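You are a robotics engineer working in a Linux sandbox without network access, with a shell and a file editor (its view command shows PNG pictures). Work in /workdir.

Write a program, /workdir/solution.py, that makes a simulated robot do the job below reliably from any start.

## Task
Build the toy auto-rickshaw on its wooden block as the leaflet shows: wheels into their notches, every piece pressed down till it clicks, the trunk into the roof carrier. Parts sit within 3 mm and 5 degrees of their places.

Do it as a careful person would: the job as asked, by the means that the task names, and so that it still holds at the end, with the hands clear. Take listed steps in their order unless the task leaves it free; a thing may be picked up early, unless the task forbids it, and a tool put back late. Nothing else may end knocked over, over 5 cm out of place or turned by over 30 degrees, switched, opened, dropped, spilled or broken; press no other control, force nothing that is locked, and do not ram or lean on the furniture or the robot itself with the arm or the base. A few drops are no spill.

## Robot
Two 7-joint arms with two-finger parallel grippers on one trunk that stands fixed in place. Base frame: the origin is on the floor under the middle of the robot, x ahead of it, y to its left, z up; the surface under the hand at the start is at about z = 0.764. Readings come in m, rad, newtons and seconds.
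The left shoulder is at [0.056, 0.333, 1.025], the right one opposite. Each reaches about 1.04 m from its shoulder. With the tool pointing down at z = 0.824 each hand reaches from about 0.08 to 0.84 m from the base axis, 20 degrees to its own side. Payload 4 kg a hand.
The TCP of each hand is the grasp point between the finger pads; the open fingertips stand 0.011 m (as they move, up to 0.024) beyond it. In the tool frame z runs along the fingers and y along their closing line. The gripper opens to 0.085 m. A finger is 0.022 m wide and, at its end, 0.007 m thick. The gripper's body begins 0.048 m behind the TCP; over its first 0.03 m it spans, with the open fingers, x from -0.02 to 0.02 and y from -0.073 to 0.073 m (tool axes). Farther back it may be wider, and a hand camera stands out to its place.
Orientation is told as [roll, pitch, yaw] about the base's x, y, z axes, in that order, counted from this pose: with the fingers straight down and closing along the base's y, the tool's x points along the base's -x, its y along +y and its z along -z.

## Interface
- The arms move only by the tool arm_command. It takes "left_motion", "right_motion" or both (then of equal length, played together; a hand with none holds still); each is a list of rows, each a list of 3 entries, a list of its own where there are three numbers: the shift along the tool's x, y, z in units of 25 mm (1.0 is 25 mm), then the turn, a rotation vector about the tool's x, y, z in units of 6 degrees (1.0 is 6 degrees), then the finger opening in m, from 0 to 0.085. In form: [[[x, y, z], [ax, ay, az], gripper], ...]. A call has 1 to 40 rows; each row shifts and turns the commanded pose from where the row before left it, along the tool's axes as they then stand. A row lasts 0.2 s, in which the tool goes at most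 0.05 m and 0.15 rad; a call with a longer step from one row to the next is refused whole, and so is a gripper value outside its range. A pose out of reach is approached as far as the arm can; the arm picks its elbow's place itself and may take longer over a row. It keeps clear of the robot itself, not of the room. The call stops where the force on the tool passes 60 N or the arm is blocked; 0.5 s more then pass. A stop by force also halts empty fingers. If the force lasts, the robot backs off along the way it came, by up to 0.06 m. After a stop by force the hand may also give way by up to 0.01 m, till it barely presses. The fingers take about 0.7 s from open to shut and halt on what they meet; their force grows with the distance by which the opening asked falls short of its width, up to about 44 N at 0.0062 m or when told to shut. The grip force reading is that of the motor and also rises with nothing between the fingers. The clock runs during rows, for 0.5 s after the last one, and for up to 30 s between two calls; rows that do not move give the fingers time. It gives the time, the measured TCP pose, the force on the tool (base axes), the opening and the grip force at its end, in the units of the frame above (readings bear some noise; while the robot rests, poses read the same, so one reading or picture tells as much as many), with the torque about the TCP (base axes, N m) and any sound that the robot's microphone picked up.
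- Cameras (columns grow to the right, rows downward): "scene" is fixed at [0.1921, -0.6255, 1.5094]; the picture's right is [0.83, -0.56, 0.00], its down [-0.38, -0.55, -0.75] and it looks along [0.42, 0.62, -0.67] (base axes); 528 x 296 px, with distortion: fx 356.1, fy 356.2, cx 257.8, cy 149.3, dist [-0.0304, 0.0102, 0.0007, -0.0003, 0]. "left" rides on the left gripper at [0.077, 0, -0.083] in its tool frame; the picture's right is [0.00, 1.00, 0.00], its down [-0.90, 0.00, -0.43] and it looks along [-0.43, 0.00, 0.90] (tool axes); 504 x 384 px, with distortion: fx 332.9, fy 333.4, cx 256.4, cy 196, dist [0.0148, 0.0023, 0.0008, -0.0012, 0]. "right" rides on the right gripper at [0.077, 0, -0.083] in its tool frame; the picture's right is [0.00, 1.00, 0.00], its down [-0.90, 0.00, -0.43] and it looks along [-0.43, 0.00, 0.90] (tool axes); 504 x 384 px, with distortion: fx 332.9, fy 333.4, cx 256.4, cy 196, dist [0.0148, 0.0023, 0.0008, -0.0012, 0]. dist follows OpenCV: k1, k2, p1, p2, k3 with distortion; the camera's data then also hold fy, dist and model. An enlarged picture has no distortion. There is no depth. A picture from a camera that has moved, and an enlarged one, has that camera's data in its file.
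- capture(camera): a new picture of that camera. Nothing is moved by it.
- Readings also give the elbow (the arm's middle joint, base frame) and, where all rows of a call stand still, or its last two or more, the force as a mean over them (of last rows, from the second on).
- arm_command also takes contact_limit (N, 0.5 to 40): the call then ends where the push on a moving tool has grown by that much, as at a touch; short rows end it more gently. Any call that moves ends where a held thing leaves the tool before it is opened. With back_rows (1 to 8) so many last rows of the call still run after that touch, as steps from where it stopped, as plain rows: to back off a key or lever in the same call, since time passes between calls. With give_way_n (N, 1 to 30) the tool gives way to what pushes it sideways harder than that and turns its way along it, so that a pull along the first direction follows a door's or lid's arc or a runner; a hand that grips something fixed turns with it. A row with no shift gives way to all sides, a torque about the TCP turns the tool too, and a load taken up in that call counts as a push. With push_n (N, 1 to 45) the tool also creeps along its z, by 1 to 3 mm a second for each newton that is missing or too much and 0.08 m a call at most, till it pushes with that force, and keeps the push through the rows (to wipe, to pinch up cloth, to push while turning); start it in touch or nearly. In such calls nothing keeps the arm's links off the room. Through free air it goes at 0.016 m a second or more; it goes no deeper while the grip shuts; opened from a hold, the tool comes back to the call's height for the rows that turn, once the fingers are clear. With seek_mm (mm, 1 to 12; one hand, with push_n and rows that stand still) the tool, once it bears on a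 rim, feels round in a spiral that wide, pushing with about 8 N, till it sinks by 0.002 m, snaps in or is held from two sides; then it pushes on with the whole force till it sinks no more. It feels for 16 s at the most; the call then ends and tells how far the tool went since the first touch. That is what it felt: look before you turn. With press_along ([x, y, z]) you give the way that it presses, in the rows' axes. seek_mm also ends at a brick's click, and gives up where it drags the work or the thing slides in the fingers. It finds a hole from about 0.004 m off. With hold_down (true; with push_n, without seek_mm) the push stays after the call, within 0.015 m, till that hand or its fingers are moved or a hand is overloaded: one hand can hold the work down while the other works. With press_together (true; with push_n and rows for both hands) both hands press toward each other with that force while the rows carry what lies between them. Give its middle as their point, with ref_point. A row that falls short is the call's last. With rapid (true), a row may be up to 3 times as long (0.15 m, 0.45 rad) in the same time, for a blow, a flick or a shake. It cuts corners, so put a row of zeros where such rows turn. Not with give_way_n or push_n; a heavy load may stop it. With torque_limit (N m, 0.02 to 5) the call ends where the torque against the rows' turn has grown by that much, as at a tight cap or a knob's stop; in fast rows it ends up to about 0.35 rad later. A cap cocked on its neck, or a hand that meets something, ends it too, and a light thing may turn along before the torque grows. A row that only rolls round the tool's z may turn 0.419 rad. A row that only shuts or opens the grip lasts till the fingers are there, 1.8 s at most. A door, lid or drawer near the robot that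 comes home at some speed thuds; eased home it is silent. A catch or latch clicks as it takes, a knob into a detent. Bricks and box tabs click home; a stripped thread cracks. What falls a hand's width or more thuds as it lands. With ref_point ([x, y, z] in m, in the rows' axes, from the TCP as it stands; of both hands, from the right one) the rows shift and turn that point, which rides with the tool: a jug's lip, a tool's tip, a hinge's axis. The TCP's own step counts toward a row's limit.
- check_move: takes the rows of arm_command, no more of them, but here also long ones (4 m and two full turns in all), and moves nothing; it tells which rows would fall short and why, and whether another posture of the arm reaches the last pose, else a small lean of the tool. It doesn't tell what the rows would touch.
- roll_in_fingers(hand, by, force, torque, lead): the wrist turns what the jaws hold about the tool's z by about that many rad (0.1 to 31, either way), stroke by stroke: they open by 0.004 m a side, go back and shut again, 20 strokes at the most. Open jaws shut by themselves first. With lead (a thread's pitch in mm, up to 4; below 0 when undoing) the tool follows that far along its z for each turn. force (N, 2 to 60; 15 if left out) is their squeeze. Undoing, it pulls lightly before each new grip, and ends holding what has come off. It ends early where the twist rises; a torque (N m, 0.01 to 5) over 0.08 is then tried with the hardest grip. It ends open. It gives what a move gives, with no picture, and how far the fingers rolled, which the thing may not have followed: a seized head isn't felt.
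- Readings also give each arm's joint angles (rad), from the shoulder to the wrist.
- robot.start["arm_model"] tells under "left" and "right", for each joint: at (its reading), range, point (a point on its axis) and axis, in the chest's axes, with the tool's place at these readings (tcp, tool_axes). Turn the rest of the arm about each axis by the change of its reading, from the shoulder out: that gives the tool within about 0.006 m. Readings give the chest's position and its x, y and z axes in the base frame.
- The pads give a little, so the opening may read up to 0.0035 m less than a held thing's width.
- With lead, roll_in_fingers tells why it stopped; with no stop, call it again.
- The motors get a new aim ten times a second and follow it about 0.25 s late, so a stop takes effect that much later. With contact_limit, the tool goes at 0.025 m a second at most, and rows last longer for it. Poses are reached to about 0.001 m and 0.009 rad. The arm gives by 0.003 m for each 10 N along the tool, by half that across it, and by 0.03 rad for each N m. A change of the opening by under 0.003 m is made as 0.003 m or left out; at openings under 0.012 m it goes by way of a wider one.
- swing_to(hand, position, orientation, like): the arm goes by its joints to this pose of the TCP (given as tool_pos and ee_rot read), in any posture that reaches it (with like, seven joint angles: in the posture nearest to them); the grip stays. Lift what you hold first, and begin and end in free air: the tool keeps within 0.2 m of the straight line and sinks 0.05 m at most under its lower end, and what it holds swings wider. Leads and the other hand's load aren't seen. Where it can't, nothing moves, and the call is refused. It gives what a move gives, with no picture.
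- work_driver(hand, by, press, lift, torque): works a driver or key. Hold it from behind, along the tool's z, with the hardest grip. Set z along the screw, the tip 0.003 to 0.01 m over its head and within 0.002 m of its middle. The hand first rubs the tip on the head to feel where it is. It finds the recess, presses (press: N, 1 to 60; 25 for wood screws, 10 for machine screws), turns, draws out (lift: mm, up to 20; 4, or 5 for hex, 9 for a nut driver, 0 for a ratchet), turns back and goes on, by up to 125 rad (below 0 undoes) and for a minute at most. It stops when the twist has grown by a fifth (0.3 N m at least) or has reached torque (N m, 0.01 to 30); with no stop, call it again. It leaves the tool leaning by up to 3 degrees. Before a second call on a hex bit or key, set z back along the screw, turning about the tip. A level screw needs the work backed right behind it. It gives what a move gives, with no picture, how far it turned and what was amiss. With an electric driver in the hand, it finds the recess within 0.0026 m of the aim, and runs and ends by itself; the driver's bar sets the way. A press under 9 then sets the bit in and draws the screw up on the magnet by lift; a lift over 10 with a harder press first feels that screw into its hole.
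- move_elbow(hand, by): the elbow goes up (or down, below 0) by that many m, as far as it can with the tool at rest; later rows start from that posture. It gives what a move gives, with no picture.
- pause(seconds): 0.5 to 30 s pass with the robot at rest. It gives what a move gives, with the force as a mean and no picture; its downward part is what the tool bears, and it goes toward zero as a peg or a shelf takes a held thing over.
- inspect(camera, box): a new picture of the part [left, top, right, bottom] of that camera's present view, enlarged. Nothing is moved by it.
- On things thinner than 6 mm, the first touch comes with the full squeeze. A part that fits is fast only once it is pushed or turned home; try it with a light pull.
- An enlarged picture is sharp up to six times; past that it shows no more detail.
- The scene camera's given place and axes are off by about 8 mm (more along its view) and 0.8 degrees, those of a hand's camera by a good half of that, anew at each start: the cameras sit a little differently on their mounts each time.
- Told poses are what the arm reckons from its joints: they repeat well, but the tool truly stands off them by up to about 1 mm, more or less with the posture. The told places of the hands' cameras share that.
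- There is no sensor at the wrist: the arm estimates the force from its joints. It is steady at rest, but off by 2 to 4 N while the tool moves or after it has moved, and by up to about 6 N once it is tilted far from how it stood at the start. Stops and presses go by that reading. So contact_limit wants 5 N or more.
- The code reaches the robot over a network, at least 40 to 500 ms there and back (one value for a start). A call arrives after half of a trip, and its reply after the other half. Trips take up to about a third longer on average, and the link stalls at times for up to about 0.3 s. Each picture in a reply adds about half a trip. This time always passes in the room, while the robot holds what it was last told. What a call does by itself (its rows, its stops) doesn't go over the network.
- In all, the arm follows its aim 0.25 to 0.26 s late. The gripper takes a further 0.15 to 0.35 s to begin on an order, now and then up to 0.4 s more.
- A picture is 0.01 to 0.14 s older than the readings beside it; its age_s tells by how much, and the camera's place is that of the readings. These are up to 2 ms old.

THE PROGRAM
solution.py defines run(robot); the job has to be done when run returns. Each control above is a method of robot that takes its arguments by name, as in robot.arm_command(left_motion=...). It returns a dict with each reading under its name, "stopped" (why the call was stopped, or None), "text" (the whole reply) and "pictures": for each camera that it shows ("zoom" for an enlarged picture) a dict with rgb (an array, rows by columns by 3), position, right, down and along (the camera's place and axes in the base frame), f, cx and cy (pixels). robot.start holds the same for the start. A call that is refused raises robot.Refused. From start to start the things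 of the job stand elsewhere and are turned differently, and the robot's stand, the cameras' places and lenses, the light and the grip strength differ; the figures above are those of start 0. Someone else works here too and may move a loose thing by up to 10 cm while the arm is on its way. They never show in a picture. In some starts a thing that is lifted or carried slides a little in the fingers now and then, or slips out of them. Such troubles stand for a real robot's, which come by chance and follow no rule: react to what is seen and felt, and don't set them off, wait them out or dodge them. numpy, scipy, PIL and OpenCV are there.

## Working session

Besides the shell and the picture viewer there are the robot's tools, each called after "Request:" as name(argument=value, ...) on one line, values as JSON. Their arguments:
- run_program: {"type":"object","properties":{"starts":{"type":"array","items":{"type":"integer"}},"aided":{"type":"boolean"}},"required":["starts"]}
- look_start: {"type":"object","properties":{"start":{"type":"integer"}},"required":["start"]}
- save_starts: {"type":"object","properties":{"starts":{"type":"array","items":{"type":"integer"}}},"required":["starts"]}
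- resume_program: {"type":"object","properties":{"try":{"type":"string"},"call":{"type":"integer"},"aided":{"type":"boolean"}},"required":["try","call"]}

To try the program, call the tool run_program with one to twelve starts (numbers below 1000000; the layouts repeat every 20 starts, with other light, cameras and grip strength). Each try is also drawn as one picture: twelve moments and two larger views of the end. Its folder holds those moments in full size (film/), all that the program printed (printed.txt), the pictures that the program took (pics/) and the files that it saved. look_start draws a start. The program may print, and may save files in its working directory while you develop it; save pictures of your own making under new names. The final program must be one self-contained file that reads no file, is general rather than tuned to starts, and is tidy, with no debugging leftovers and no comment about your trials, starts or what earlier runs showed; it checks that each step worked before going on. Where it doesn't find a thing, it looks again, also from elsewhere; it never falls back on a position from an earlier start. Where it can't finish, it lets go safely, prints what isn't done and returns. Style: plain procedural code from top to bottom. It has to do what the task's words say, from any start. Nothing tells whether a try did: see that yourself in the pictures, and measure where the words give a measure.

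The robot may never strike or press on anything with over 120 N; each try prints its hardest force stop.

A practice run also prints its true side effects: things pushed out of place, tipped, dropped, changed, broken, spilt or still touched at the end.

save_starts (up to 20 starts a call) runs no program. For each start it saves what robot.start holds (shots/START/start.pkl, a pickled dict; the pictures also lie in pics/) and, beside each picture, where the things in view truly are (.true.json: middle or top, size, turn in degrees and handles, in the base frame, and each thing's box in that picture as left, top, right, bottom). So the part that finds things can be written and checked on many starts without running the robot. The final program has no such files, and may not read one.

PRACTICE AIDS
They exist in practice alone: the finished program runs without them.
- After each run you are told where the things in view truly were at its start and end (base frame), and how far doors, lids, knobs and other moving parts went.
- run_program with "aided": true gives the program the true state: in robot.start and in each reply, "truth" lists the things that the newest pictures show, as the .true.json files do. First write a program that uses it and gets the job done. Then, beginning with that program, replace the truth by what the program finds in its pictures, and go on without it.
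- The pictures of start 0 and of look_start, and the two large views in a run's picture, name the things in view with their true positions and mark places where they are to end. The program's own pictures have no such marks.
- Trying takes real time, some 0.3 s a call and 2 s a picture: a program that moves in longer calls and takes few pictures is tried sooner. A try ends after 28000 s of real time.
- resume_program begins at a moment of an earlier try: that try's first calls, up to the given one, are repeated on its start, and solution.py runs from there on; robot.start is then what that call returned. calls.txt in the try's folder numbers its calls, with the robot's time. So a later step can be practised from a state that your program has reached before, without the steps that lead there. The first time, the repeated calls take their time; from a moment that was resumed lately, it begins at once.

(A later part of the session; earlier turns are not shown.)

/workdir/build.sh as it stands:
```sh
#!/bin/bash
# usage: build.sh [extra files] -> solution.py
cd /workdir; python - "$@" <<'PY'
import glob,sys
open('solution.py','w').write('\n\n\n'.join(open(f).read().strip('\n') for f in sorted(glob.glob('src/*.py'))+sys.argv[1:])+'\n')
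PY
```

```bash
cd /workdir && cat src/d_arm.py src/e_cam.py src/f_world.py x_dev.py
```

```text
# ---------------------------------------------------------------- the arms

HANDS = ("left", "right")
SIDE, OTHER = {"left": 1, "right": -1}, {"left": "right", "right": "left"}
JOINT_SIGNS = {"left": np.array([-1, 1, 1, 1, 1, 1, 1]), "right": np.array([1, 1, -1, 1, -1, 1, -1])}
JOINT_LIMITS = np.array([3.054, 2.199, 3.054, 2.53, 3.054, 2.042, 3.054])
UPPER_ARM, FOREARM, WRIST_TO_TCP = 0.4208, 0.3143, 0.3095
POINTING_DOWN = np.diag([-1.0, 1.0, -1.0])


def shoulder(hand):
    return np.array([0.06, 0.33 * SIDE[hand], 1.025])


def hinge(axis, angle):
    """Rotation matrices about the y (1) or z (2) axis."""
    R = np.zeros(np.shape(angle) + (3, 3))
    i, j = (axis + 1) % 3, (axis + 2) % 3
    R[..., axis, axis] = 1
    R[..., i, i] = R[..., j, j] = np.cos(angle)
    R[..., j, i] = np.sin(angle)
    R[..., i, j] = -R[..., j, i]
    return R


def tool_at(hand, joints):
    a = joints * JOINT_SIGNS[hand]
    upper = hinge(2, a[0]) @ hinge(1, a[1])
    fore = upper @ hinge(2, a[2]) @ hinge(1, a[3])
    R = fore @ hinge(2, a[4]) @ hinge(1, a[5]) @ hinge(2, a[6] + np.pi)
    return rigid(R, shoulder(hand) + UPPER_ARM * upper[:, 2] + FOREARM * fore[:, 2] + WRIST_TO_TCP * R[:, 2])


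def postures(hand, tools):
    """For each tool pose the easiest elbow-up joint angles and their strain, which is infinite out of reach."""
    tools = np.reshape(tools, (-1, 4, 4))
    wrist = tools[:, :3, 3] - WRIST_TO_TCP * tools[:, :3, 2] - shoulder(hand)
    distance = np.linalg.norm(wrist, axis=1)
    slack = UPPER_ARM + FOREARM - distance
    axis = unit(wrist)
    along = np.minimum((UPPER_ARM ** 2 - FOREARM ** 2 + distance ** 2) / (2 * distance), UPPER_ARM - 1e-4)
    up = unit(EZ - axis * axis[:, 2:])
    swivel = np.radians(np.arange(-45, 46, 15))
    out = np.cos(swivel)[:, None] * up[:, None] + np.sin(swivel)[:, None] * np.cross(axis, up)[:, None]
    elbow = (along[:, None] * axis)[:, None] + np.sqrt(UPPER_ARM ** 2 - along ** 2)[:, None, None] * out

    def angles_of(v):
        return np.arctan2(v[..., 1], v[..., 0]), np.arctan2(np.hypot(v[..., 0], v[..., 1]), v[..., 2])

    a1, a2 = angles_of(elbow)
    R = hinge(2, a1) @ hinge(1, a2)
    a3, a4 = angles_of(np.einsum("nsji,nsj->nsi", R, wrist[:, None] - elbow))
    rest = (R @ hinge(2, a3) @ hinge(1, a4)).swapaxes(2, 3) @ tools[:, None, :3, :3]
    a5, a6 = angles_of(rest[..., 2])
    joints = np.stack([a1, a2, a3, a4, a5, a6, np.arctan2(-rest[..., 2, 1], rest[..., 2, 0])], -1) * JOINT_SIGNS[hand]
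    margin = np.minimum((JOINT_LIMITS - np.abs(joints)).min(2), a6)
    strain = np.where(margin > 0.15, 1.5 * swivel ** 2 + 10 * np.maximum(0, 0.5 - margin) ** 2, np.inf)
    strain += np.where(slack > 0.008, (np.maximum(0, 0.04 - slack) / 0.03) ** 2, np.inf)[:, None]
    best = strain.argmin(1)
    return joints[np.arange(len(tools)), best], strain.min(1)


def take_reading(job, reply):
    for hand in HANDS:
        arm = job[hand]
        R = Rotation.from_euler("xyz", reply[hand + "_ee_rot"]).as_matrix() @ POINTING_DOWN
        arm["reading"] = arm["tool"] = rigid(R, reply[hand + "_tool_pos"])
        arm["joints"] = np.array(reply[hand + "_joint angles"])
        arm["force"] = np.array(reply[hand + "_wrist_force"])
        arm["width"] = np.clip(reply[hand + "_gripper_width"] / MM, 0, WIDEST)
    job["clicks"] += "heard: snap" in reply.get("text", "")
    return reply


def rows_along(poses, opening, stride):
    """arm_command rows from the first pose through the others, in steps no longer than the stride."""
    rows = []
    for A, B in zip(poses, poses[1:]):
        step = inverse(A) @ B
        shift, turn = step[:3, 3], rotation_vector(step[:3, :3])
        count = max(1, int(np.ceil(max(np.linalg.norm(shift) / stride, np.linalg.norm(turn) / 0.145))))
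        for k in range(count):
            rows.append([(rotation(turn * k / count).T @ shift / count / 0.025).tolist(),
                         (np.degrees(turn) / count / 6).tolist(), opening * MM])
    return rows


def move(job, hand, poses, stride=0.045, rest=0, **options):
    """Takes the tool from where it is through the poses; gives None or why it stopped."""
    arm = job[hand]
    rows = rows_along([arm["tool"], *poses], arm["opening"], stride)
    rows += [[[0, 0, 0], [0, 0, 0], arm["opening"] * MM]] * rest
    for first in range(0, len(rows), 40):
        reply = take_reading(job, job["robot"].arm_command(**{hand + "_motion": rows[first:first + 40]}, **options))
        if reply["stopped"]:
            return reply["stopped"]
    return None


def set_opening(job, hand, opening):
    if job[hand]["opening"] != opening:
        job[hand]["opening"] = opening
        move(job, hand, [], rest=1)


def still_held(arm):
    return max(0.8, arm["held_width"] - 4.5) < arm["width"] < arm["held_width"] + 3


def hand_clearance(tool, opening, things, limit, load=None):
    """The least gap between the things and a hand, with the (shape, pose in the tool) that it carries."""
    gap = min(clearance(shape, tool, things, limit) for shape in hand_shapes(opening))
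    return gap if load is None else min(gap, clearance(load[0], tool @ load[1], things, limit))


def joint_path(hand, start, joints, goal):
    """Tool poses, a row apart, on the way that the joints take from a posture to that of the goal."""
    end = postures(hand, goal)[0][0]
    fine = [tool_at(hand, joints + (end - joints) * s) for s in np.linspace(0, 1, 41)]
    first, last = inverse(fine[0]) @ start, inverse(fine[-1]) @ goal
    steps = [max(np.linalg.norm(B[:3, 3] - A[:3, 3]) / 0.043, np.radians(angle_between(A, B)) / 0.135)
             for A, B in zip(fine, fine[1:])]
    progress = np.r_[0, np.cumsum(steps)]
    path = []
    for s in np.interp(np.linspace(0, progress[-1], int(progress[-1]) + 2)[1:], progress, np.linspace(0, 1, 41)):
        turn = (1 - s) * rotation_vector(first[:3, :3]) + s * rotation_vector(last[:3, :3])
        blend = rigid(rotation(turn), (1 - s) * first[:3, 3] + s * last[:3, 3])
        path.append(tool_at(hand, joints + (end - joints) * s) @ blend)
    return path[:-1] + [goal]


def raised(hand, tool, height):
    """The tool lifted to the height and drawn in toward the shoulder as far as reach demands."""
    inward = unit((shoulder(hand) - tool[:3, 3]) * [1, 1, 0])
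    options = [shifted(tool, EZ * max(0, height - tool[2, 3]) + inward * d) for d in np.arange(0, 0.21, 0.02)]
    usable = np.flatnonzero(postures(hand, options)[1] < np.inf)
    return options[usable[0]] if len(usable) else tool


def between(A, B, stride):
    """Poses from A (left out) to B on a straight line."""
    count = max(1, int(np.ceil(np.linalg.norm(B[:3, 3] - A[:3, 3]) / stride)))
    turn = rotation_vector(B[:3, :3] @ A[:3, :3].T)
    return [rigid(rotation(turn * s) @ A[:3, :3], A[:3, 3] + s * (B[:3, 3] - A[:3, 3]))
            for s in np.arange(1, count + 1) / count]


def find_path(job, hand, goal):
    """The lowest way to the goal that keeps hand and load well clear of everything, or None."""
    arm, things = job[hand], obstacles(job) + hand_things(job, OTHER[hand])
    load = (job["shapes"][arm["holds"]], arm["grip"]) if arm["holds"] else None
    start = arm["tool"]
    unseen = [(things[0][0], shifted(things[0][1], EZ * 0.04))]

    def gap_at(tool, limit, more=()):
        return hand_clearance(tool, max(arm["opening"], arm["width"]), [*things, *more], limit, load)

    least = min(gap_at(start, 0.01), gap_at(goal, 0.01)) - MM
    for height in np.r_[0, job["table"] + np.arange(0.12, 0.45, 0.04)]:
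        top, over = raised(hand, start, height), raised(hand, goal, height)
        rise = [top] if np.linalg.norm(top - start) > 1e-9 else []
        sink = [goal] if np.linalg.norm(over - goal) > 1e-9 else []
        joints = arm["joints"] + np.subtract(*postures(hand, [top, start])[0])
        sweep = joint_path(hand, top, joints, over)
        away = [min(distance_between(T, start), distance_between(T, goal)) for T in sweep]
        if (all(gap_at(T, 0.03, unseen * bool(d > 0.02)) > min(0.025, least + 0.3 * d) for T, d in zip(sweep, away))
                and all(gap_at(T, 0.01) > min(least, 0.006)
                        for T in between(start, top, 0.015) + between(over, goal, 0.015))):
            return rise + sweep + sink
    return None


def travel(job, hand, goal, rest=1):
    """Takes the hand through free air to the goal; tells whether it got there."""
    if not job[OTHER[hand]]["stays"]:
        park(job, OTHER[hand])
    job[hand]["stays"] = False
    for _ in range(3):
        path = find_path(job, hand, goal)
        if path is None:
            return False
        move(job, hand, path, rest=rest)
        if job[hand]["holds"] and not still_held(job[hand]):
            return False
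        if distance_between(job[hand]["tool"], goal) < 0.005 and angle_between(job[hand]["tool"], goal) < 2:
            return True
    return False


def lookout(job, hand):
    return np.array([0.34, 0.43 * SIDE[hand], job["table"] + 0.31])


def park(job, hand):
    """Puts the hand up at its own side, out of the other's way, where its camera has the vehicle in view."""
    target = job["poses"]["frame"][:3, 3] + EZ * 0.05 if "frame" in job["poses"] else np.array([0.55, 0, 0.85])
    sight = target - lookout(job, hand)
    tools, _, strain = viewpoints(job, hand, target, sight, np.linalg.norm(sight))
    path = find_path(job, hand, tools[strain.argmin()]) if len(tools) else None
    job[hand]["stays"] = path is not None and move(job, hand, path, rest=1) is None
# ---------------------------------------------------------------- the hand cameras

CAMERA_PLACE = np.array([0.077, 0, -0.083])


def camera_pose(picture):
    axes = Rotation.from_matrix(np.array([picture["right"], picture["down"], picture["along"]]).T)
    return rigid(axes.as_matrix(), picture["position"])


def steady_tool(arm, told):
    """The tool's pose as the camera's told pose gives it, which is steadier than the reading."""
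    return shifted(told, -arm["told_offset"]) @ inverse(arm["told_mount"])


def place_view(arm, view, others=()):
    """Gives the view its camera's pose and what is in its way: its own fingers and other (shape, pose) things."""
    tool = steady_tool(arm, view["told"])
    view["T"] = tool @ arm["mount"]
    view["blockers"] = [(dict(shape, shrink=-MM), T) for shape, T in [(finger_shape(round(view["width"])), tool), *others]]
    view["free"] = cv2.erode(1 - silhouette(view, view["blockers"]), np.ones((7, 7)))


def take_picture(job, hand, points=None, margin=0.01):
    """A picture of the camera's whole view, or enlarged to show the points with a margin round them."""
    arm = job[hand]
    lens = arm["lens"]
    corners = np.array([[0, 0], lens["size"]])
    if points is not None:
        pixels, depth = project(dict(lens, T=arm["tool"] @ arm["mount"]), points)
        low, high = np.clip([pixels.min(0), pixels.max(0)], *corners)
        share = ((high - low + 2 * margin * lens["f"] / depth.mean()) / lens["size"]).max()
        half = lens["size"] * np.clip(share, 1 / 6, 1) / 2
        middle = np.clip((low + high) / 2, half, lens["size"] - half)
        corners = np.array([middle - half, middle + half])
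    return enlarge(job, hand, corners)


def enlarge(job, hand, corners):
    arm = job[hand]
    picture = job["robot"].inspect(camera=hand, box=np.round(corners).astype(int).ravel().tolist())["pictures"]["zoom"]
    told = camera_pose(picture)
    arm["pairs"].append((arm["reading"], told))
    view = dict(make_view(picture), hand=hand, told=told, width=arm["width"])
    arm["tool"] = steady_tool(arm, told)
    place_view(arm, view, hand_things(job, OTHER[hand])[:2])
    return view


def match_told_poses(arm):
    """Finds how the camera's told pose follows from the tool's reading: by its mount and a fixed shift."""
    pairs = arm["pairs"]
    turn = Rotation.from_matrix([(inverse(tool) @ told)[:3, :3] for tool, told in pairs]).mean().as_matrix()
    arm["told_mount"] = rigid(turn, CAMERA_PLACE)
    arm["told_offset"] = np.mean([told[:3, 3] - carry(tool, CAMERA_PLACE) for tool, told in pairs], 0)


def viewpoints(job, hand, target, sight, distance):
    """Reachable tool poses that look at the target along the line of sight, with their postures and strains."""
    mount = job[hand]["mount"]
    sight = unit(np.array(sight, float))
    aim = rotation(turn_between(mount[:3, :3] @ unit(np.array([0, -0.17, 1])), sight))
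    tools = np.array([rigid(R, target - sight * distance - R @ mount[:3, 3])
                      for R in about(sight, np.arange(0, 360, 20)) @ aim])
    joints, strain = postures(hand, tools)
    strain += np.where(tools[:, 2, 2] < -0.55, 1 + tools[:, 2, 2], np.inf)
    return tools[strain < np.inf], joints[strain < np.inf], strain[strain < np.inf]


def go_to_viewpoint(job, hand, target, sight, distance):
    tools, joints, strain = viewpoints(job, hand, target, sight, distance)
    effort = strain + 0.25 * np.abs(joints[:, 6] - job[hand]["joints"][6])
    things = obstacles(job)
    for tool in tools[np.argsort(effort)][:6]:
        if hand_clearance(tool, job[hand]["opening"], things, 0.02) >= 0.02 and travel(job, hand, tool, rest=2):
            return True
    return False
# ---------------------------------------------------------------- what is known about the room

def table_model():
    return [box(4000, 4000, (-100, 0), "wood")], []


def start_job(robot):
    job = dict(robot=robot, table=0.764, poses={}, fitted=[], clicks=0, survey=[], last_seen={},
               shapes={name: shape_of(entry["model"]) for name, entry in KIT.items()})
    job["shapes"].update(frame=shape_of(frame_model), board=shape_of(board_model, 4.0), leaflet=shape_of(leaflet_model, 6.0))
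    job["shapes"]["vehicle"] = job["shapes"]["frame"]
    job.update({hand: dict(opening=WIDEST, holds=None, stays=True) for hand in HANDS})
    take_reading(job, robot.start)
    for hand in HANDS:
        arm, picture = job[hand], robot.start["pictures"][hand]
        arm["lens"] = dict(f=picture["f"], c=np.array([picture["cx"], picture["cy"]]),
                           size=np.array(picture["rgb"].shape[1::-1]))
        arm["pairs"] = [(arm["reading"], camera_pose(picture))]
        match_told_poses(arm)
        arm["mount"] = arm["told_mount"]
    return job


def fast_pieces(job):
    return tuple(name for name in job["fitted"] if KIT[name]["clicks"])


def known_things(job, without=()):
    """The (shape, pose) of all that is known to stand about; "vehicle" names the frame with what is fast on it."""
    without = [*without, "frame", *fast_pieces(job)] if "vehicle" in without else without
    return [(job["shapes"][name], T) for name, T in job["poses"].items() if name not in without]


def hand_things(job, hand):
    """The hand where it stands and the piece in it."""
    arm = job[hand]
    load = [(job["shapes"][arm["holds"]], arm["tool"] @ arm["grip"])] if arm["holds"] else []
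    return [(shape, arm["tool"]) for shape in hand_shapes(arm["width"])] + load


def obstacles(job, without=()):
    return [(shape_of(table_model, 2000.0), rigid(p=EZ * job["table"])), *known_things(job, without)]


def forget(job, name, T):
    """Notes that the piece, last seen at this pose, has to be looked for."""
    job["poses"].pop(name, None)
    job["last_seen"][name] = carry(T, job["shapes"][name]["middle"])


def shift_board(job, frame):
    """Notes a new pose of the frame. The board is loose, and all that stands on it has gone along."""
    change, board = frame @ inverse(job["poses"]["frame"]), inverse(job["poses"]["board"])
    low, high = job["shapes"]["board"]["bounds"][:, :2]
    for name, T in job["poses"].items():
        place = (board @ T)[:2, 3]
        if (low < place).all() and (place < high).all():
            job["poses"][name] = change @ T
import pickle,time,traceback,sys,os
_log=open('log.txt','w'); _t0=time.time(); _store=[]; _job=[None]; _depth=[0]
def _fmt(a):
    if isinstance(a,np.ndarray):
        if a.shape==(4,4):
            B=_job[0]['poses'].get('board',np.eye(4)) if _job[0] else np.eye(4); D=inverse(B)@a
            return '<%.1f %.1f %.1f|%.1f %.1f %.1f>'%(*D[:3,3]*1000,*Rotation.from_matrix(D[:3,:3]).as_euler('xyz',degrees=True))
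        return str(np.round(a,3).tolist()) if a.size<=7 else 'arr%s'%(a.shape,)
    if isinstance(a,dict): return '' if 'poses' in a else 'v%d'%a['id'] if 'id' in a else '{%s}'%' '.join('%s:%s'%(k,_fmt(v)) for k,v in a.items()) if len(a)<10 else 'dict'
    if isinstance(a,(list,tuple)): return '['+' '.join(_fmt(x) for x in a[:8])+']'
    if isinstance(a,(float,np.floating)): return '%.3g'%a
    return str(a)[:150]
def log(*a): print('%4.0f'%(_job[0] or {}).get('clock',0),' '*_depth[0]+' '.join(_fmt(x) for x in a),file=_log,flush=True)
def _trace(name):
    f=globals()[name]
    def g(*a,**k):
        _depth[0]+=1; t=time.process_time()
        try: r=f(*a,**k)
        finally: _depth[0]-=1
        log(name,*a,*k.values(),'->',r,'(%.0fs)'%(time.process_time()-t) if time.process_time()-t>2 else ''); return r
    globals()[name]=g
_enlarge=enlarge
def enlarge(job,hand,corners):
    v=_enlarge(job,hand,corners); v['id']=len(_store)
    _store.append(dict(jpg=cv2.imencode('.jpg',v['rgb'],[cv2.IMWRITE_JPEG_QUALITY,96,cv2.IMWRITE_JPEG_SAMPLING_FACTOR,cv2.IMWRITE_JPEG_SAMPLING_FACTOR_444])[1],f=v['f'],c=v['c'],told=v['told'],hand=hand,width=v['width'],poses=dict(job['poses']),holds=job[hand]['holds'],grip=job[hand].get('grip'),clock=job.get('clock'),other=(job[OTHER[hand]]['tool'],job[OTHER[hand]]['width'],job[OTHER[hand]]['holds'],job[OTHER[hand]].get('grip')),fitted=list(job['fitted'])))
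    job['calls']+=1
    return v
_take_reading=take_reading
def take_reading(job,reply):
    _job[0]=job; job['clock']=reply.get('clock',0); job['calls']=job.get('calls',-1)+1
    job['text']=reply.get('text','')
    if reply.get('stopped') or 'heard' in job['text']: log('  !',str(reply.get('stopped') or '')[:130],*[l for l in job['text'].split('\n') if 'heard' in l])
    if 'truth' in reply: job['truth']=reply['truth']
    return _take_reading(job,reply)
def dump(job):
    keep=lambda arm:{k:v for k,v in arm.items() if k!='evidence'}
    pickle.dump(dict(pics=_store,poses=job['poses'],table=job['table'],fitted=job['fitted'],survey=[v['id'] for v in job['survey']],**{h:keep(job[h]) for h in HANDS}),open('dump.pkl','wb'))

def _d(A,B):
    D=inverse(A)@B; return '(%.1f %.1f %.1f|%.1f %.1f %.1f)'%(*D[:3,3]*1000,*np.degrees(rotation_vector(D[:3,:3])))
def _wrap(name):
    def deco(w):
        f=globals()[name]; globals()[name]=lambda *a,**k: w(f,*a,**k)
    return deco
def _short(name):
    @_wrap(name)
    def _(f,job,*a):
        _depth[0]+=1
        try: r=f(job,*a)
        finally: _depth[0]-=1
        log(name,a[0] if a else '','->',r); return r
_notes=[]
@_wrap('follow')
def _(f,job,name,T,views,*a,**k):
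    r=f(job,name,T,views,*a,**k); who=sys._getframe(2).f_code.co_name
    if name=='vehicle': _notes.append('%s%d %.2f%s'%(views[0]['hand'][0],views[0]['id'],r[0],'(%.1f %.1f %.1f)'%tuple((inverse(T)@r[1])[:3,3]*1000)))
    else: log(who,*views,'%.2f'%r[0],_d(T,r[1]),*(['|',*_notes] if _notes else [])); _notes.clear()
    return r
@_wrap('plan_move')
def _(f,job,name):
    t=time.process_time(); p=f(job,name); tl=lambda T:np.degrees(np.arccos(-T[2,2]))
    if p is None: log('PLAN',name,job['poses'][name],'NONE'); return p
    T=job['poses'][name]; tip=carry(p['grasp'],EZ*fingertip(p['width'])*MM)/MM
    log('PLAN',name,T,'%s w%.0f come%.0f go%.0f tilt %.0f>%.0f tip(%.0f %.0f %.0f) lean%.0f'%(p['hand'][0],p['width'],p['come'],p.get('go',0),tl(T@p['lean']@p['grasp']),tl(p['end']@p['grasp']),*tip,angle_between(p['lean'],np.eye(4))),*([p['kind'].upper(),p['end']] if p['kind']!='place' else []),'%.0fs'%(time.process_time()-t)); return p
@_wrap('move')
def _(f,job,hand,poses,*a,**k):
    arm=job[hand]; r=f(job,hand,poses,*a,**k); who=sys._getframe(2).f_code.co_name
    if who in('lower','push_down') or 'push_n' in k or (r and who!='travel'):
        held=inverse(job['poses']['frame'])@arm['tool']@(arm['grip'] if arm['holds'] else offset(0,0,fingertip(0)))
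        if arm['holds']: held=shifted(held,-KIT[arm['holds']]['place'][:3,3])
        log(who,{a:b for a,b in k.items() if a in('contact_limit','push_n')},'at',np.round(held[:3,3]*1000,1),'F',np.round(arm['force'],1),'w%.1f'%arm['width'],job['text'][:200].replace('\n',' ') if 'push_n' in k else '')
    return r
_find_path=find_path
def find_path(job,hand,goal):
    r=_find_path(job,hand,goal)
    if r is None: log('NOPATH',hand,job[hand]['tool'],goal)
    return r
for _n in 'get_bearings locate search pick_up insert set_down hold_out press_home put_aside fit_piece'.split(): _short(_n)
@_wrap('study')
def _(f,job,name,centre):
    n=len(_store); r=f(job,name,centre); log('study',name,'v%d..'%n,r,job.get('score'),job['poses'].get(name)); return r
@_wrap('fit_anywise')
def _(f,job,*a):
    r=f(job,*a); job['score']=r[0]; return r
@_wrap('build')
def _(f,job):
    try: f(job)
    except Exception: log('CRASH'); traceback.print_exc(file=_log); _log.flush()
    log('END fitted',len(job['fitted']),'calls',job['calls'],'pics',len(_store),'real %.0f'%(time.time()-_t0)); dump(job)

@_wrap('fit_piece')
def _(f,job,name):
    if name in job['fitted']: return True
    if not os.path.exists('base.pkl'): pickle.dump({h:job[h]['evidence'].astype(np.float16) for h in HANDS},open('base.pkl','wb'))
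    state={k:({a:b for a,b in v.items() if a!='evidence'} if k in HANDS else v) for k,v in job.items() if k not in('robot','shapes','survey','truth')}
    pickle.dump(state,open('ck_%s.pkl'%name.replace(' ','_'),'wb')); log('==',name,'call',job['calls'],'frame',np.round(job['poses']['frame'][:3,3]*1000,1).tolist())
    return f(job,name)
```

```bash
cd /workdir && cat src/k_grasp.py
```

```text
# ---------------------------------------------------------------- choosing hand, grasp and way

STEEPEST, STOP_COST = 62, 4.0


@functools.cache
def grasps_of(name):
    """Ways to hold the piece: the tool's poses in the piece's axes, the widths held (mm) and how poor each hold is."""
    found = []
    for axis, *ranges in KIT[name]["pinches"]:
        low, high = np.array([span(extent) for extent in ranges]).T
        width, y = (high - low)[axis], np.eye(3)[axis]
        steps = [[(a + b) / 2] if k == axis else np.linspace(a, b, int(min(b - a, 60)) + 2)
                 for k, (a, b) in enumerate(zip(low, high))]
        face = np.array(list(itertools.product(*steps)))
        for z in about(y, np.arange(0, 360, 15)) @ np.roll(y, 1):
            x = np.cross(y, z)
            across, along = face @ x, face @ z
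            half = np.ptp(across) / 2
            count = min(6, int(half / 5) + 1)
            for side, depth in itertools.product(across.mean() + np.arange(-count, count + 1) * max(5, half / 6), (3.5, 5, 8, 12, 17, 24)):
                under = np.abs(across - side) < PAD_WIDTH / 2 - 1.5
                if not under.any():
                    continue
                tip = along[under].min() + depth
                under &= along < tip
                spread = np.sqrt(across[under].var() + along[under].var() + 1)
                contact = face[under].mean(0)
                cost = (3 / spread + min(np.hypot(*contact[:2]), 40) / 30 + abs(contact @ x - side) / 8 + max(0, 8 - depth) ** 2 / 18
                        + max(0, tip - contact @ z - 12) / 6)
                place = (side * x + face[0, axis] * y + (tip - fingertip(width)) * z) * MM
                found += [(rigid(np.c_[s * x, s * y, z], place), width, cost) for s in (1, -1)]
    return tuple(map(np.array, zip(*found)))


@functools.cache
def rests_of(name):
    """Poses in which the piece stands firmly on flat ground at the origin, each with the radius of its foot."""
    shape = shape_of(KIT[name]["model"])
    if KIT[name]["twins"] is ROLLING:
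        return [(rigid(p=-EZ * shape["bounds"][0, 2]), shape["reach"])]
    cloud = np.random.default_rng(0).uniform(*shape["bounds"], (8000, 3))
    centre = cloud[depth_outside(shape, cloud).min(1) < 0].mean(0)
    rests = []
    for *down, distance in np.unique(np.round(ConvexHull(shape["hull"]).equations, 5), axis=0):
        R = rotation(turn_between(np.array(down), -EZ))
        rest = rigid(R, np.r_[-(R @ centre)[:2], -distance])
        points = carry(rest, shape["hull"])
        foot = points[points[:, 2] < 0.2 * MM, :2]
        margin = -ConvexHull(foot, qhull_options="QJ").equations[:, 2].max() if len(foot) > 3 else 0
        known = any((rest @ twin)[2, :3] @ other[2, :3] > 0.99 for other, _ in rests for twin in KIT[name]["twins"])
        if margin > 0.12 * carry(rest, centre)[2] and not known:
            rests.append((rest, np.linalg.norm(foot, axis=1).max()))
    return rests


def lean_cost(tools):
    tilt = np.degrees(np.arccos(np.clip(-tools[..., 2, 2], -1, 1)))
    return np.where(tilt < STEEPEST, 0.8 * (tilt / 45) ** 2, np.inf)


def hand_corners(tools, widths):
    """The outermost corners of the hand at each of the tool poses."""
    tips = [np.c_[np.full(len(widths), x), s * (widths / 2 + 12), fingertip(widths)] * MM
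            for x in span(PAD_WIDTH) for s in (-1, 1)]
    wrist = shape_of(wrist_model, 8.0)["hull"]
    corners = np.concatenate([np.stack(tips, 1), np.broadcast_to(wrist, (len(widths), *wrist.shape))], 1)
    return corners @ tools[..., :3, :3].swapaxes(-1, -2) + tools[..., None, :3, 3]


def reach_cost(job, hand, tools, widths, rise=0.02):
    """The cost of working at and above each tool pose: for lean, strain, hanging low off the board and crossing over."""
    cost = lean_cost(tools)
    use = np.flatnonzero(cost < np.inf)
    if len(use):
        tools, bounds = tools[use], job["shapes"]["board"]["bounds"]
        corners = hand_corners(tools, widths[use])
        height = corners[..., 2] - job["table"]
        local = carry(inverse(job["poses"]["board"]), corners)[..., :2]
        beyond = np.linalg.norm(local - np.clip(local, *bounds[:, :2]), axis=2)
        cost[use] += np.where(height.min(1) > MM, 30 * np.maximum(0, np.minimum(beyond - 0.08, 0.25) - height).max(1), np.inf)
        cost[use] += np.where(np.linalg.norm(corners - lookout(job, OTHER[hand]), axis=2).min(1) > 0.22,
                              4 * np.maximum(0, -SIDE[hand] * tools[:, 1, 3] - 0.1), np.inf)
        higher = tools + np.outer(np.r_[0, 0, rise, 0], [0, 0, 0, 1])
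        cost[use] += np.max([postures(hand, poses)[1] for poses in (tools, higher, tools @ offset(0, 0, -45))], 0)
    return cost


def cheapest(bounds, extra):
    """The option with the least cost and that cost; extra(k) is what option k costs above its bound."""
    best, least, patience = None, np.inf, 0.1
    for k in np.argsort(bounds):
        if bounds[k] + patience >= least:
            break
        cost = bounds[k] + extra(k)
        patience += 0.015 * (cost < np.inf)
        if cost < least:
            best, least = k, cost
    return best, least


def finger_room(piece_at, tool, width, things):
    """The cost of a grasp for its tightness, and the opening with which the fingers best come and go."""
    gap = hand_clearance(tool, width, things, 4 * MM)
    if gap < MM or hand_clearance(tool, width + 2, [piece_at], MM) < 0.3 * MM:
        return np.inf, None
    options = []
    for opening in np.clip(width + np.array([12, 8, 5]), 13, WIDEST):
        least = gap
        for back in (0, 10, 22, 45):
            if least > MM:
                least = min(least, hand_clearance(tool @ offset(0, 0, -back), opening, [*things, piece_at], 4 * MM))
        options.append((least, opening))
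        if least > 0.9 * gap:
            break
    gap, opening = max(options)
    for up in (0.012, 0.03):
        gap = min(gap, hand_clearance(shifted(tool, EZ * up), width, things, 4 * MM))
    return (3 * MM / gap - 0.75 if gap > MM else np.inf), opening


def free_spots(job, name, foot):
    """Flat places on the board, clear of its pockets, with the most room round them."""
    board = job["poses"]["board"]
    spots = carry(board, np.array([(x, y, 0) for x in range(-400, 401, 15) for y in range(-105, 200, 15)]) * MM)
    spots[:, 2] = ground_height(job, spots)
    disc = np.vstack([about(EZ, np.arange(0, 360, 15)) @ EX * (foot + 0.008) * share for share in (0.3, 0.55, 0.8, 1)])
    flat = (ground_height(job, (spots[:, None] + disc).reshape(-1, 3)).reshape(len(spots), -1) == spots[:, 2:]).all(1)
    spots = spots[flat]
    pegs = np.vstack([carry(board @ KIT[other]["pocket"], job["shapes"][other]["probes"]) for other in KIT])
    holes = cKDTree(pegs[pegs[:, 2] < board[2, 3] + (TRAY_TOP - 1) * MM, :2])
    others = cKDTree(np.vstack([carry(T, shape["skin"]["p"][::20])[:, :2] for shape, T in known_things(job, [name, "board"])]))
    room = others.query(spots[:, :2])[0] * ((holes.query(spots[:, :2])[0] > foot + 0.005) | (foot > 0.035))
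    chosen = []
    for k in np.argsort(-room):
        if room[k] > foot + 0.01 and all(np.linalg.norm(spots[k] - spot) > 0.04 for spot in chosen):
            chosen.append(spots[k])
    return chosen[:24]


def upright(name, T):
    """Of the poses that look the same, the one with the piece's top most upward."""
    return max((T @ twin for twin in KIT[name]["twins"]), key=lambda U: U[2, 2])


def giver_of(job):
    """The hand that holds a piece out for the other to take, or None."""
    return next((hand for hand in HANDS if job[hand]["holds"]), None)


def plan_move(job, name):
    """The best next move of the piece, or None. A piece at the edge of reach is taken with the hand leaning outward.

    A move names hand, grasp, width, the openings to come and to go with, the piece's pose at its end and what that end is:
    its "place", a "stop" on the board or a "handover"."""
    T = job["poses"][name] = upright(name, job["poses"][name])
    middle = carry(T, job["shapes"][name]["middle"])
    axis = unit(np.cross(middle - shoulder(nearer_hands(middle)[0]), EZ))
    for lean in np.radians([0] if giver_of(job) else [0, 4, 8, 14]):
        start = nudged(T, np.r_[0, 0, 0, axis * lean], middle)
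        if plan := plan_from(job, name, start) or (None if giver_of(job) else plan_handover(job, name, start)):
            return dict(plan, lean=inverse(T) @ start)
    return None


def shortlist(grasps, costs, tightness):
    """The cheapest grasps that have room, no two of them much alike, and their costs."""
    chosen = {}
    for g in np.argsort(costs)[:np.isfinite(costs).sum()]:
        new = all(distance_between(grasps[g], grasps[h]) > 0.006 or angle_between(grasps[g], grasps[h]) > 20 for h in chosen)
        if len(chosen) < 30 and new and (cost := costs[g] + tightness(g)) < np.inf:
            chosen[g] = cost
    return chosen


def plan_handover(job, name, start):
    """A move that holds the piece out over the board so that the other hand can take it as its place demands."""
    shape, things = job["shapes"][name], obstacles(job, [name])
    grasps, widths, poorness = grasps_of(name)
    home = job["poses"]["frame"] @ KIT[name]["place"]
    spots = carry(job["poses"]["board"], np.array([(-230, 0, 130), (230, 0, 130), (0, -40, 260)]) * MM)

    def choices(hand, T):
        return shortlist(grasps, poorness + reach_cost(job, hand, T @ grasps, widths),
                         lambda g: finger_room((shape, T), T @ grasps[g], widths[g], things)[0])

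    @functools.cache
    def meeting(hand, first, last):
        opened = [(part, grasps[first]) for opening in (widths[first], WIDEST) for part in hand_shapes(min(opening, widths[first] + 10))]
        if min(hand_clearance(grasps[last] @ offset(0, 0, -back), min(WIDEST, widths[last] + 8), opened, 0.005) for back in (0, 25)) < 0.005:
            return np.inf, None
        turns = about(EZ, np.arange(0, 360, 20)) @ rotation(turn_between(unit(grasps[first, :3, 2] + grasps[last, :3, 2]), -EZ))
        poses = np.array([rigid(R, spot - R @ shape["middle"]) for spot in spots for R in turns])
        pairs = (hand, first), (OTHER[hand], last)
        cost = sum(reach_cost(job, side, poses @ grasps[g], np.full(len(poses), widths[g])) for side, g in pairs)
        apart = sum(-SIDE[side] * (poses @ grasps[g])[:, 1, 2] for side, g in pairs)
        cost += np.where(apart > 0.4, 2 - apart + 3 * poses[:, 2, 3], np.inf)
        k, least = cheapest(cost, lambda k: 0 if all(hand_clearance(poses[k] @ grasps[g], WIDEST, things, 0.03) >= 0.03
                                                     for _, g in pairs) else np.inf)
        return least, poses[k] if k is not None else None

    options = {}
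    for hand in HANDS:
        firsts = choices(hand, start)
        lasts = choices(OTHER[hand], home) if firsts else {}
        options.update({(hand, first, last): firsts[first] + lasts[last] for first in firsts for last in lasts})
    k, _ = cheapest(np.array(list(options.values())), lambda k: meeting(*list(options)[k])[0])
    if k is None:
        return None
    hand, g, _ = option = list(options)[k]
    return dict(hand=hand, grasp=grasps[g], width=widths[g], end=meeting(*option)[1], kind="handover",
                come=finger_room((shape, start), start @ grasps[g], widths[g], things)[1])


def plan_from(job, name, start):
    """The best move of the piece to its place or, where no grasp serves both ends, to a stop on the board."""
    shape, things, giver = job["shapes"][name], obstacles(job, [name]), giver_of(job)
    grasps, widths, poorness = grasps_of(name)
    twins = np.array(KIT[name]["twins"])
    homes = job["poses"]["frame"] @ KIT[name]["place"] @ twins
    rests = rests_of(name)
    giving = [(part, job[giver]["tool"]) for more in (0, 10)
              for part in hand_shapes(min(WIDEST, job[giver]["width"] + more))] if giver else []

    def room(T, g):
        return finger_room((shape, T), T @ grasps[g], widths[g], things)

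    def move_of(hand, g, end, kind):
        return dict(hand=HANDS[hand], grasp=grasps[g], width=widths[g], end=end, kind=kind,
                    come=room_at_start(g)[1], go=room(end, g)[1])

    room_at_start = functools.cache(lambda g: finger_room((shape, start), start @ grasps[g], widths[g], things + giving))
    room_at_home = functools.cache(lambda t, g: room(homes[t], g)[0])
    picking = np.array([poorness + reach_cost(job, hand, start @ grasps, widths) + (np.inf if hand == giver else 0)
                        for hand in HANDS])
    placing = np.array([[reach_cost(job, hand, T @ grasps, widths, 0.07) + lean_cost(T @ grasps) / 2 for T in homes]
                        for hand in HANDS])

    def best_finish(before, extra):
        def cost(k):
            _, t, g = np.unravel_index(k, placing.shape)
            first = extra(g)
            return first + room_at_home(t, g) if first < np.inf else first
        k, least = cheapest((before + placing).ravel(), cost)
        return least, k is not None and np.unravel_index(k, placing.shape)

    direct, choice = best_finish(picking[:, None], lambda g: room_at_start(g)[0])
    if direct < picking.min() + STOP_COST + 2 or not rests:
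        return move_of(choice[0], choice[2], homes[choice[1]], "place") if choice else None

    resting = np.array([[np.where(hand_corners(rest @ twin @ grasps, widths)[..., 2].min(1) > 2 * MM,
                                  lean_cost(rest @ twin @ grasps), np.inf) for twin in twins] for rest, _ in rests])
    regrasping = resting[:, 0] + poorness
    finishes = [best_finish(cost, lambda g: 0) for cost in regrasping]
    onward = [(least, choice and choice[2]) for least, choice in finishes]
    later = (resting.min(1) + np.array([least for least, _ in finishes])[:, None]).min(0) + STOP_COST + regrasping
    onward = [min(now, (row.min(), row.argmin())) for now, row in zip(onward, later)]
    bounds = picking[:, None, None] + resting + np.array([least for least, _ in onward])[:, None, None] + STOP_COST

    @functools.cache
    def stops(r):
        poses = [rigid(R, spot) @ rests[r][0] for spot in free_spots(job, name, rests[r][1])
                 for R in about(EZ, np.arange(0, 360, 20))]
        poses = np.reshape([T for T in poses if clearance(shape, T, known_things(job, [name, "board"]), 0.01) >= 0.01], (-1, 4, 4))
        g = onward[r][1]
        hands = [HANDS[finishes[r][1][0]]] if onward[r][0] == finishes[r][0] else HANDS
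        return poses, np.min([reach_cost(job, hand, poses @ grasps[g], np.full(len(poses), widths[g])) for hand in hands], 0)

    @functools.cache
    def best_stop(hand, r, t, g):
        poses, after = stops(r)
        ends = poses @ twins[t]
        cost = reach_cost(job, HANDS[hand], ends @ grasps[g], np.full(len(ends), widths[g])) + after
        cost += np.linalg.norm(ends[:, :3, 3] - start[:3, 3], axis=1)
        cost[np.argsort(cost)[40:]] = np.inf
        k, least = cheapest(cost, lambda k: room(ends[k], g)[0] + room(poses[k], onward[r][1])[0])
        return (least - resting[r, t, g] - resting[r, 0, onward[r][1]], ends[k]) if k is not None else (np.inf, None)

    def cost_by_stop(k):
        option = np.unravel_index(k, bounds.shape)
        first = room_at_start(option[3])[0]
        return first + best_stop(*option)[0] if first < np.inf else first

    k, least = cheapest(np.where(bounds < direct, bounds, np.inf).ravel(), cost_by_stop)
    if least < direct:
        option = np.unravel_index(k, bounds.shape)
        return move_of(option[0], option[3], best_stop(*option)[1], "stop")
    return move_of(choice[0], choice[2], homes[choice[1]], "place") if choice else None
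```

```bash
cd /workdir && ./build.sh x_dev.py && python -c "import solution" && cat tab.txt | head -5 && cat src/b_models.py | sed -n 150,241p
```

```text
rear axle
   0 [0.685, 0.071, 0.797] [0.05, 0.106, 0.05] -90.0 3 [0.771, 0.823] 
   1 [0.848, -0.079, 0.789] [0.05, 0.106, 0.05] -2.0 124 [0.754, 0.823] 
   2 [0.735, 0.121, 0.797] [0.05, 0.106, 0.05] -90.0 3 [0.771, 0.823] 
   3 [0.635, -0.029, 0.797] [0.05, 0.106, 0.05] -90.0 3 [0.771, 0.823] 
    "headlamp": piece(headlamp_model, (97.3, 0, 35.4), (-185, 65, TRAY_TOP),
                      [(1, (-4, 8), 21.6, (13, 15)), (0, (-11.1, 12), 6, (11, 17)), (1, 13, 14, (0, 4))]),
    "driver seat": piece(driver_seat_model, (7, 0, 10), (-295, 65, TRAY_TOP),
                         [(0, 24, 26, (4, 20)), (1, 16, 33.8, (4, 20)), (2, 14, 20, (-7.3, 24))], HALF_TURN),
    "passenger seat": piece(passenger_seat_model, (-76, 0, 9.4), (-375, 65, TRAY_TOP),
                            [(0, (-22.8, -12.2), 60, (23, 52)), (1, (-19, 15), 67.4, (4, 18)),
                             (1, (-19, -16), 67.4, (18, 52)), (0, (-22.8, 18.8), 60, (4, 18)),
                             *pair(lambda s: (2, (-10, 15), (s * 16, s * 30), (0, 21.7)))]),
    "handlebar": piece(handlebar_model, (30, 0, 9.4), (-240, 65, TRAY_TOP),
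                       [(0, 10.2, 10, (0, 54)), (1, 9, 10.8, (0, 47)), (1, 7, 66, (50, 56))], HALF_TURN),
    "rear shell": piece(shell_model, (-115, 0, 9.2), (341, 125, TRAY_TOP),
                        [(0, (-10.3, 10), 100, (17, 89)), (0, 20, 73, (0, 17)), (1, 20, 73, (0, 17)),
                         *pair(lambda s: (1, (12, 56), (s * 50.4, s * 54.7), (17, 51))),
                         *pair(lambda s: (2, (12, 26), (s * 50.4, s * 54.7), (17, 88.8)))]),
    "cowl": piece(cowl_model, (46.5, 0, 9.2), (280, 125, TRAY_TOP),
                  [(0, (-8.5, 8.7), 82, (2, 49)), (2, 8, 38, (-7.3, 49)),
                   *pair(lambda s: (2, 14, (s * 22, s * 41), (0, 49)))]),
    "windscreen": piece(windscreen_model, (46.5, 0, 58.4), (230, 125, TRAY_TOP),
                        [(0, 6, 82, (35, 39.8)), (2, 3, 46, (-7.3, 39.8)),
                         *pair(lambda s: (0, 6, (s * 35, s * 41), (0, 39.8)))], HALF_TURN),
    "right door": piece(door_model, (-8, -48, 9.3), (-355, 130, TRAY_TOP), DOOR_PINCHES, HALF_TURN),
    "left door": piece(door_model, (-8, 48, 9.3), (-355, 170, TRAY_TOP), DOOR_PINCHES, HALF_TURN),
    "canopy": piece(canopy_model, (-115, 0, 98.5), (196.5, -50, TRAY_TOP),
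                    [(0, (106, 115.6), 38, (12, 30)), (1, (108, 113.6), 43.7, (12, 30)), (0, 10, 36, (-6, 0)),
                     (2, (-13, 152), 114, (0, 11.6))]),
    "roof carrier": piece(carrier_model, (-66.6, 0, 110.2), (130, 125, TRAY_TOP),
                          [(1, 68, 54, (0, 13.3)), (0, 68, 54, (0, 13.3))], HALF_TURN),
    "trunk": piece(trunk_model, (-66.6, 0, 114), (375, 45, TRAY_TOP),
                   [(1, 50, 37.8, (2, 24)), (0, 54, 34, (2, 24)), (2, 50, 34, (0, 26))], HALF_TURN, False),
}


@functools.cache
def shape_of(model, pitch=2.0):
    return build_shape(*model(), pitch=pitch)


@functools.cache
def vehicle_shape(names):
    """The frame with the named pieces on it, as one shape."""
    solids, rims = frame_model()
    for name in names:
        shift, (bodies, openings) = KIT[name]["place"][:3, 3], KIT[name]["model"]()
        solids += [moved(body, shift) for body in bodies]
        rims += [[a + shift, b + shift, *normals] for a, b, *normals in openings]
    return build_shape(solids, rims)


# ---------------------------------------------------------------- the gripper (tool axes)

PAD_WIDTH, PAD_LENGTH, WIDEST = 22, 37.5, 85


def fingertip(opening):
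    """How far the fingertips stand beyond the TCP; they swing forward as they shut (mm)."""
    return np.sqrt(57.5 ** 2 - (opening / 2 - 5.7) ** 2) - 33


def open_pads_model():
    tip = fingertip(WIDEST)
    outline = [(s * (7.4 + 3.6 * np.cos(a)), tip - 3.6 + 3.6 * np.sin(a)) for s in (-1, 1) for a in np.radians([0, 30, 60, 90])]
    outline += pair(lambda s: (s * PAD_WIDTH / 2, tip - PAD_LENGTH))
    return [*pair(lambda s: prism(outline, (s * 42.7, s * 44.5), "black")),
            *pair(lambda s: prism(outline, (s * 44.5, s * 49.7), "grey"))], []


@functools.cache
def finger_shape(opening):
    y, tip = opening / 2, fingertip(opening)

    def link(outline, width, s):
        return solid([(x, s * out, z) for out, z in outline for x in span(width)], "black")

    solids = []
    for s in (-1, 1):
        solids += [box(PAD_WIDTH, (s * y, s * (y + 7)), (tip - PAD_LENGTH, tip), "black"),
                   box(15, (s * (y + 7), s * (y + 13.5)), (tip - PAD_LENGTH, tip - 6), "black"),
                   link([(y, tip - 37.5), (y + 14, tip - 35), (y + 31, tip - 38), (y + 33, tip - 56), (y - 3, tip - 56)],
                        28, s),
                   link([(y - 3, tip - 54), (y + 33, tip - 54), (67, -62), (69, -93), (6, -93), (6, -70)], 39, s)]
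    return build_shape(solids, pitch=3.0)


def wrist_model():
    palm = [(x, s * y, z) for x in (-17, 17) for s in (-1, 1) for y, z in ((20, -45), (42, -76), (42, -95))]
    return [solid(palm, "black"), turned(2, [(-78, 22), (-95, 39), (-150, 39)], "black", sides=8),
            turned(2, [(-150, 48), (-350, 48)], "black", sides=8), box((-54, -30), 54, (-122, -82), "black"),
            prism([(30, -125), (30, -100), (58, -84), (80, -74), (98, -104), (76, -118)], 34, "black")], []


def hand_shapes(opening):
    return finger_shape(round(opening)), shape_of(wrist_model, 8.0)
```

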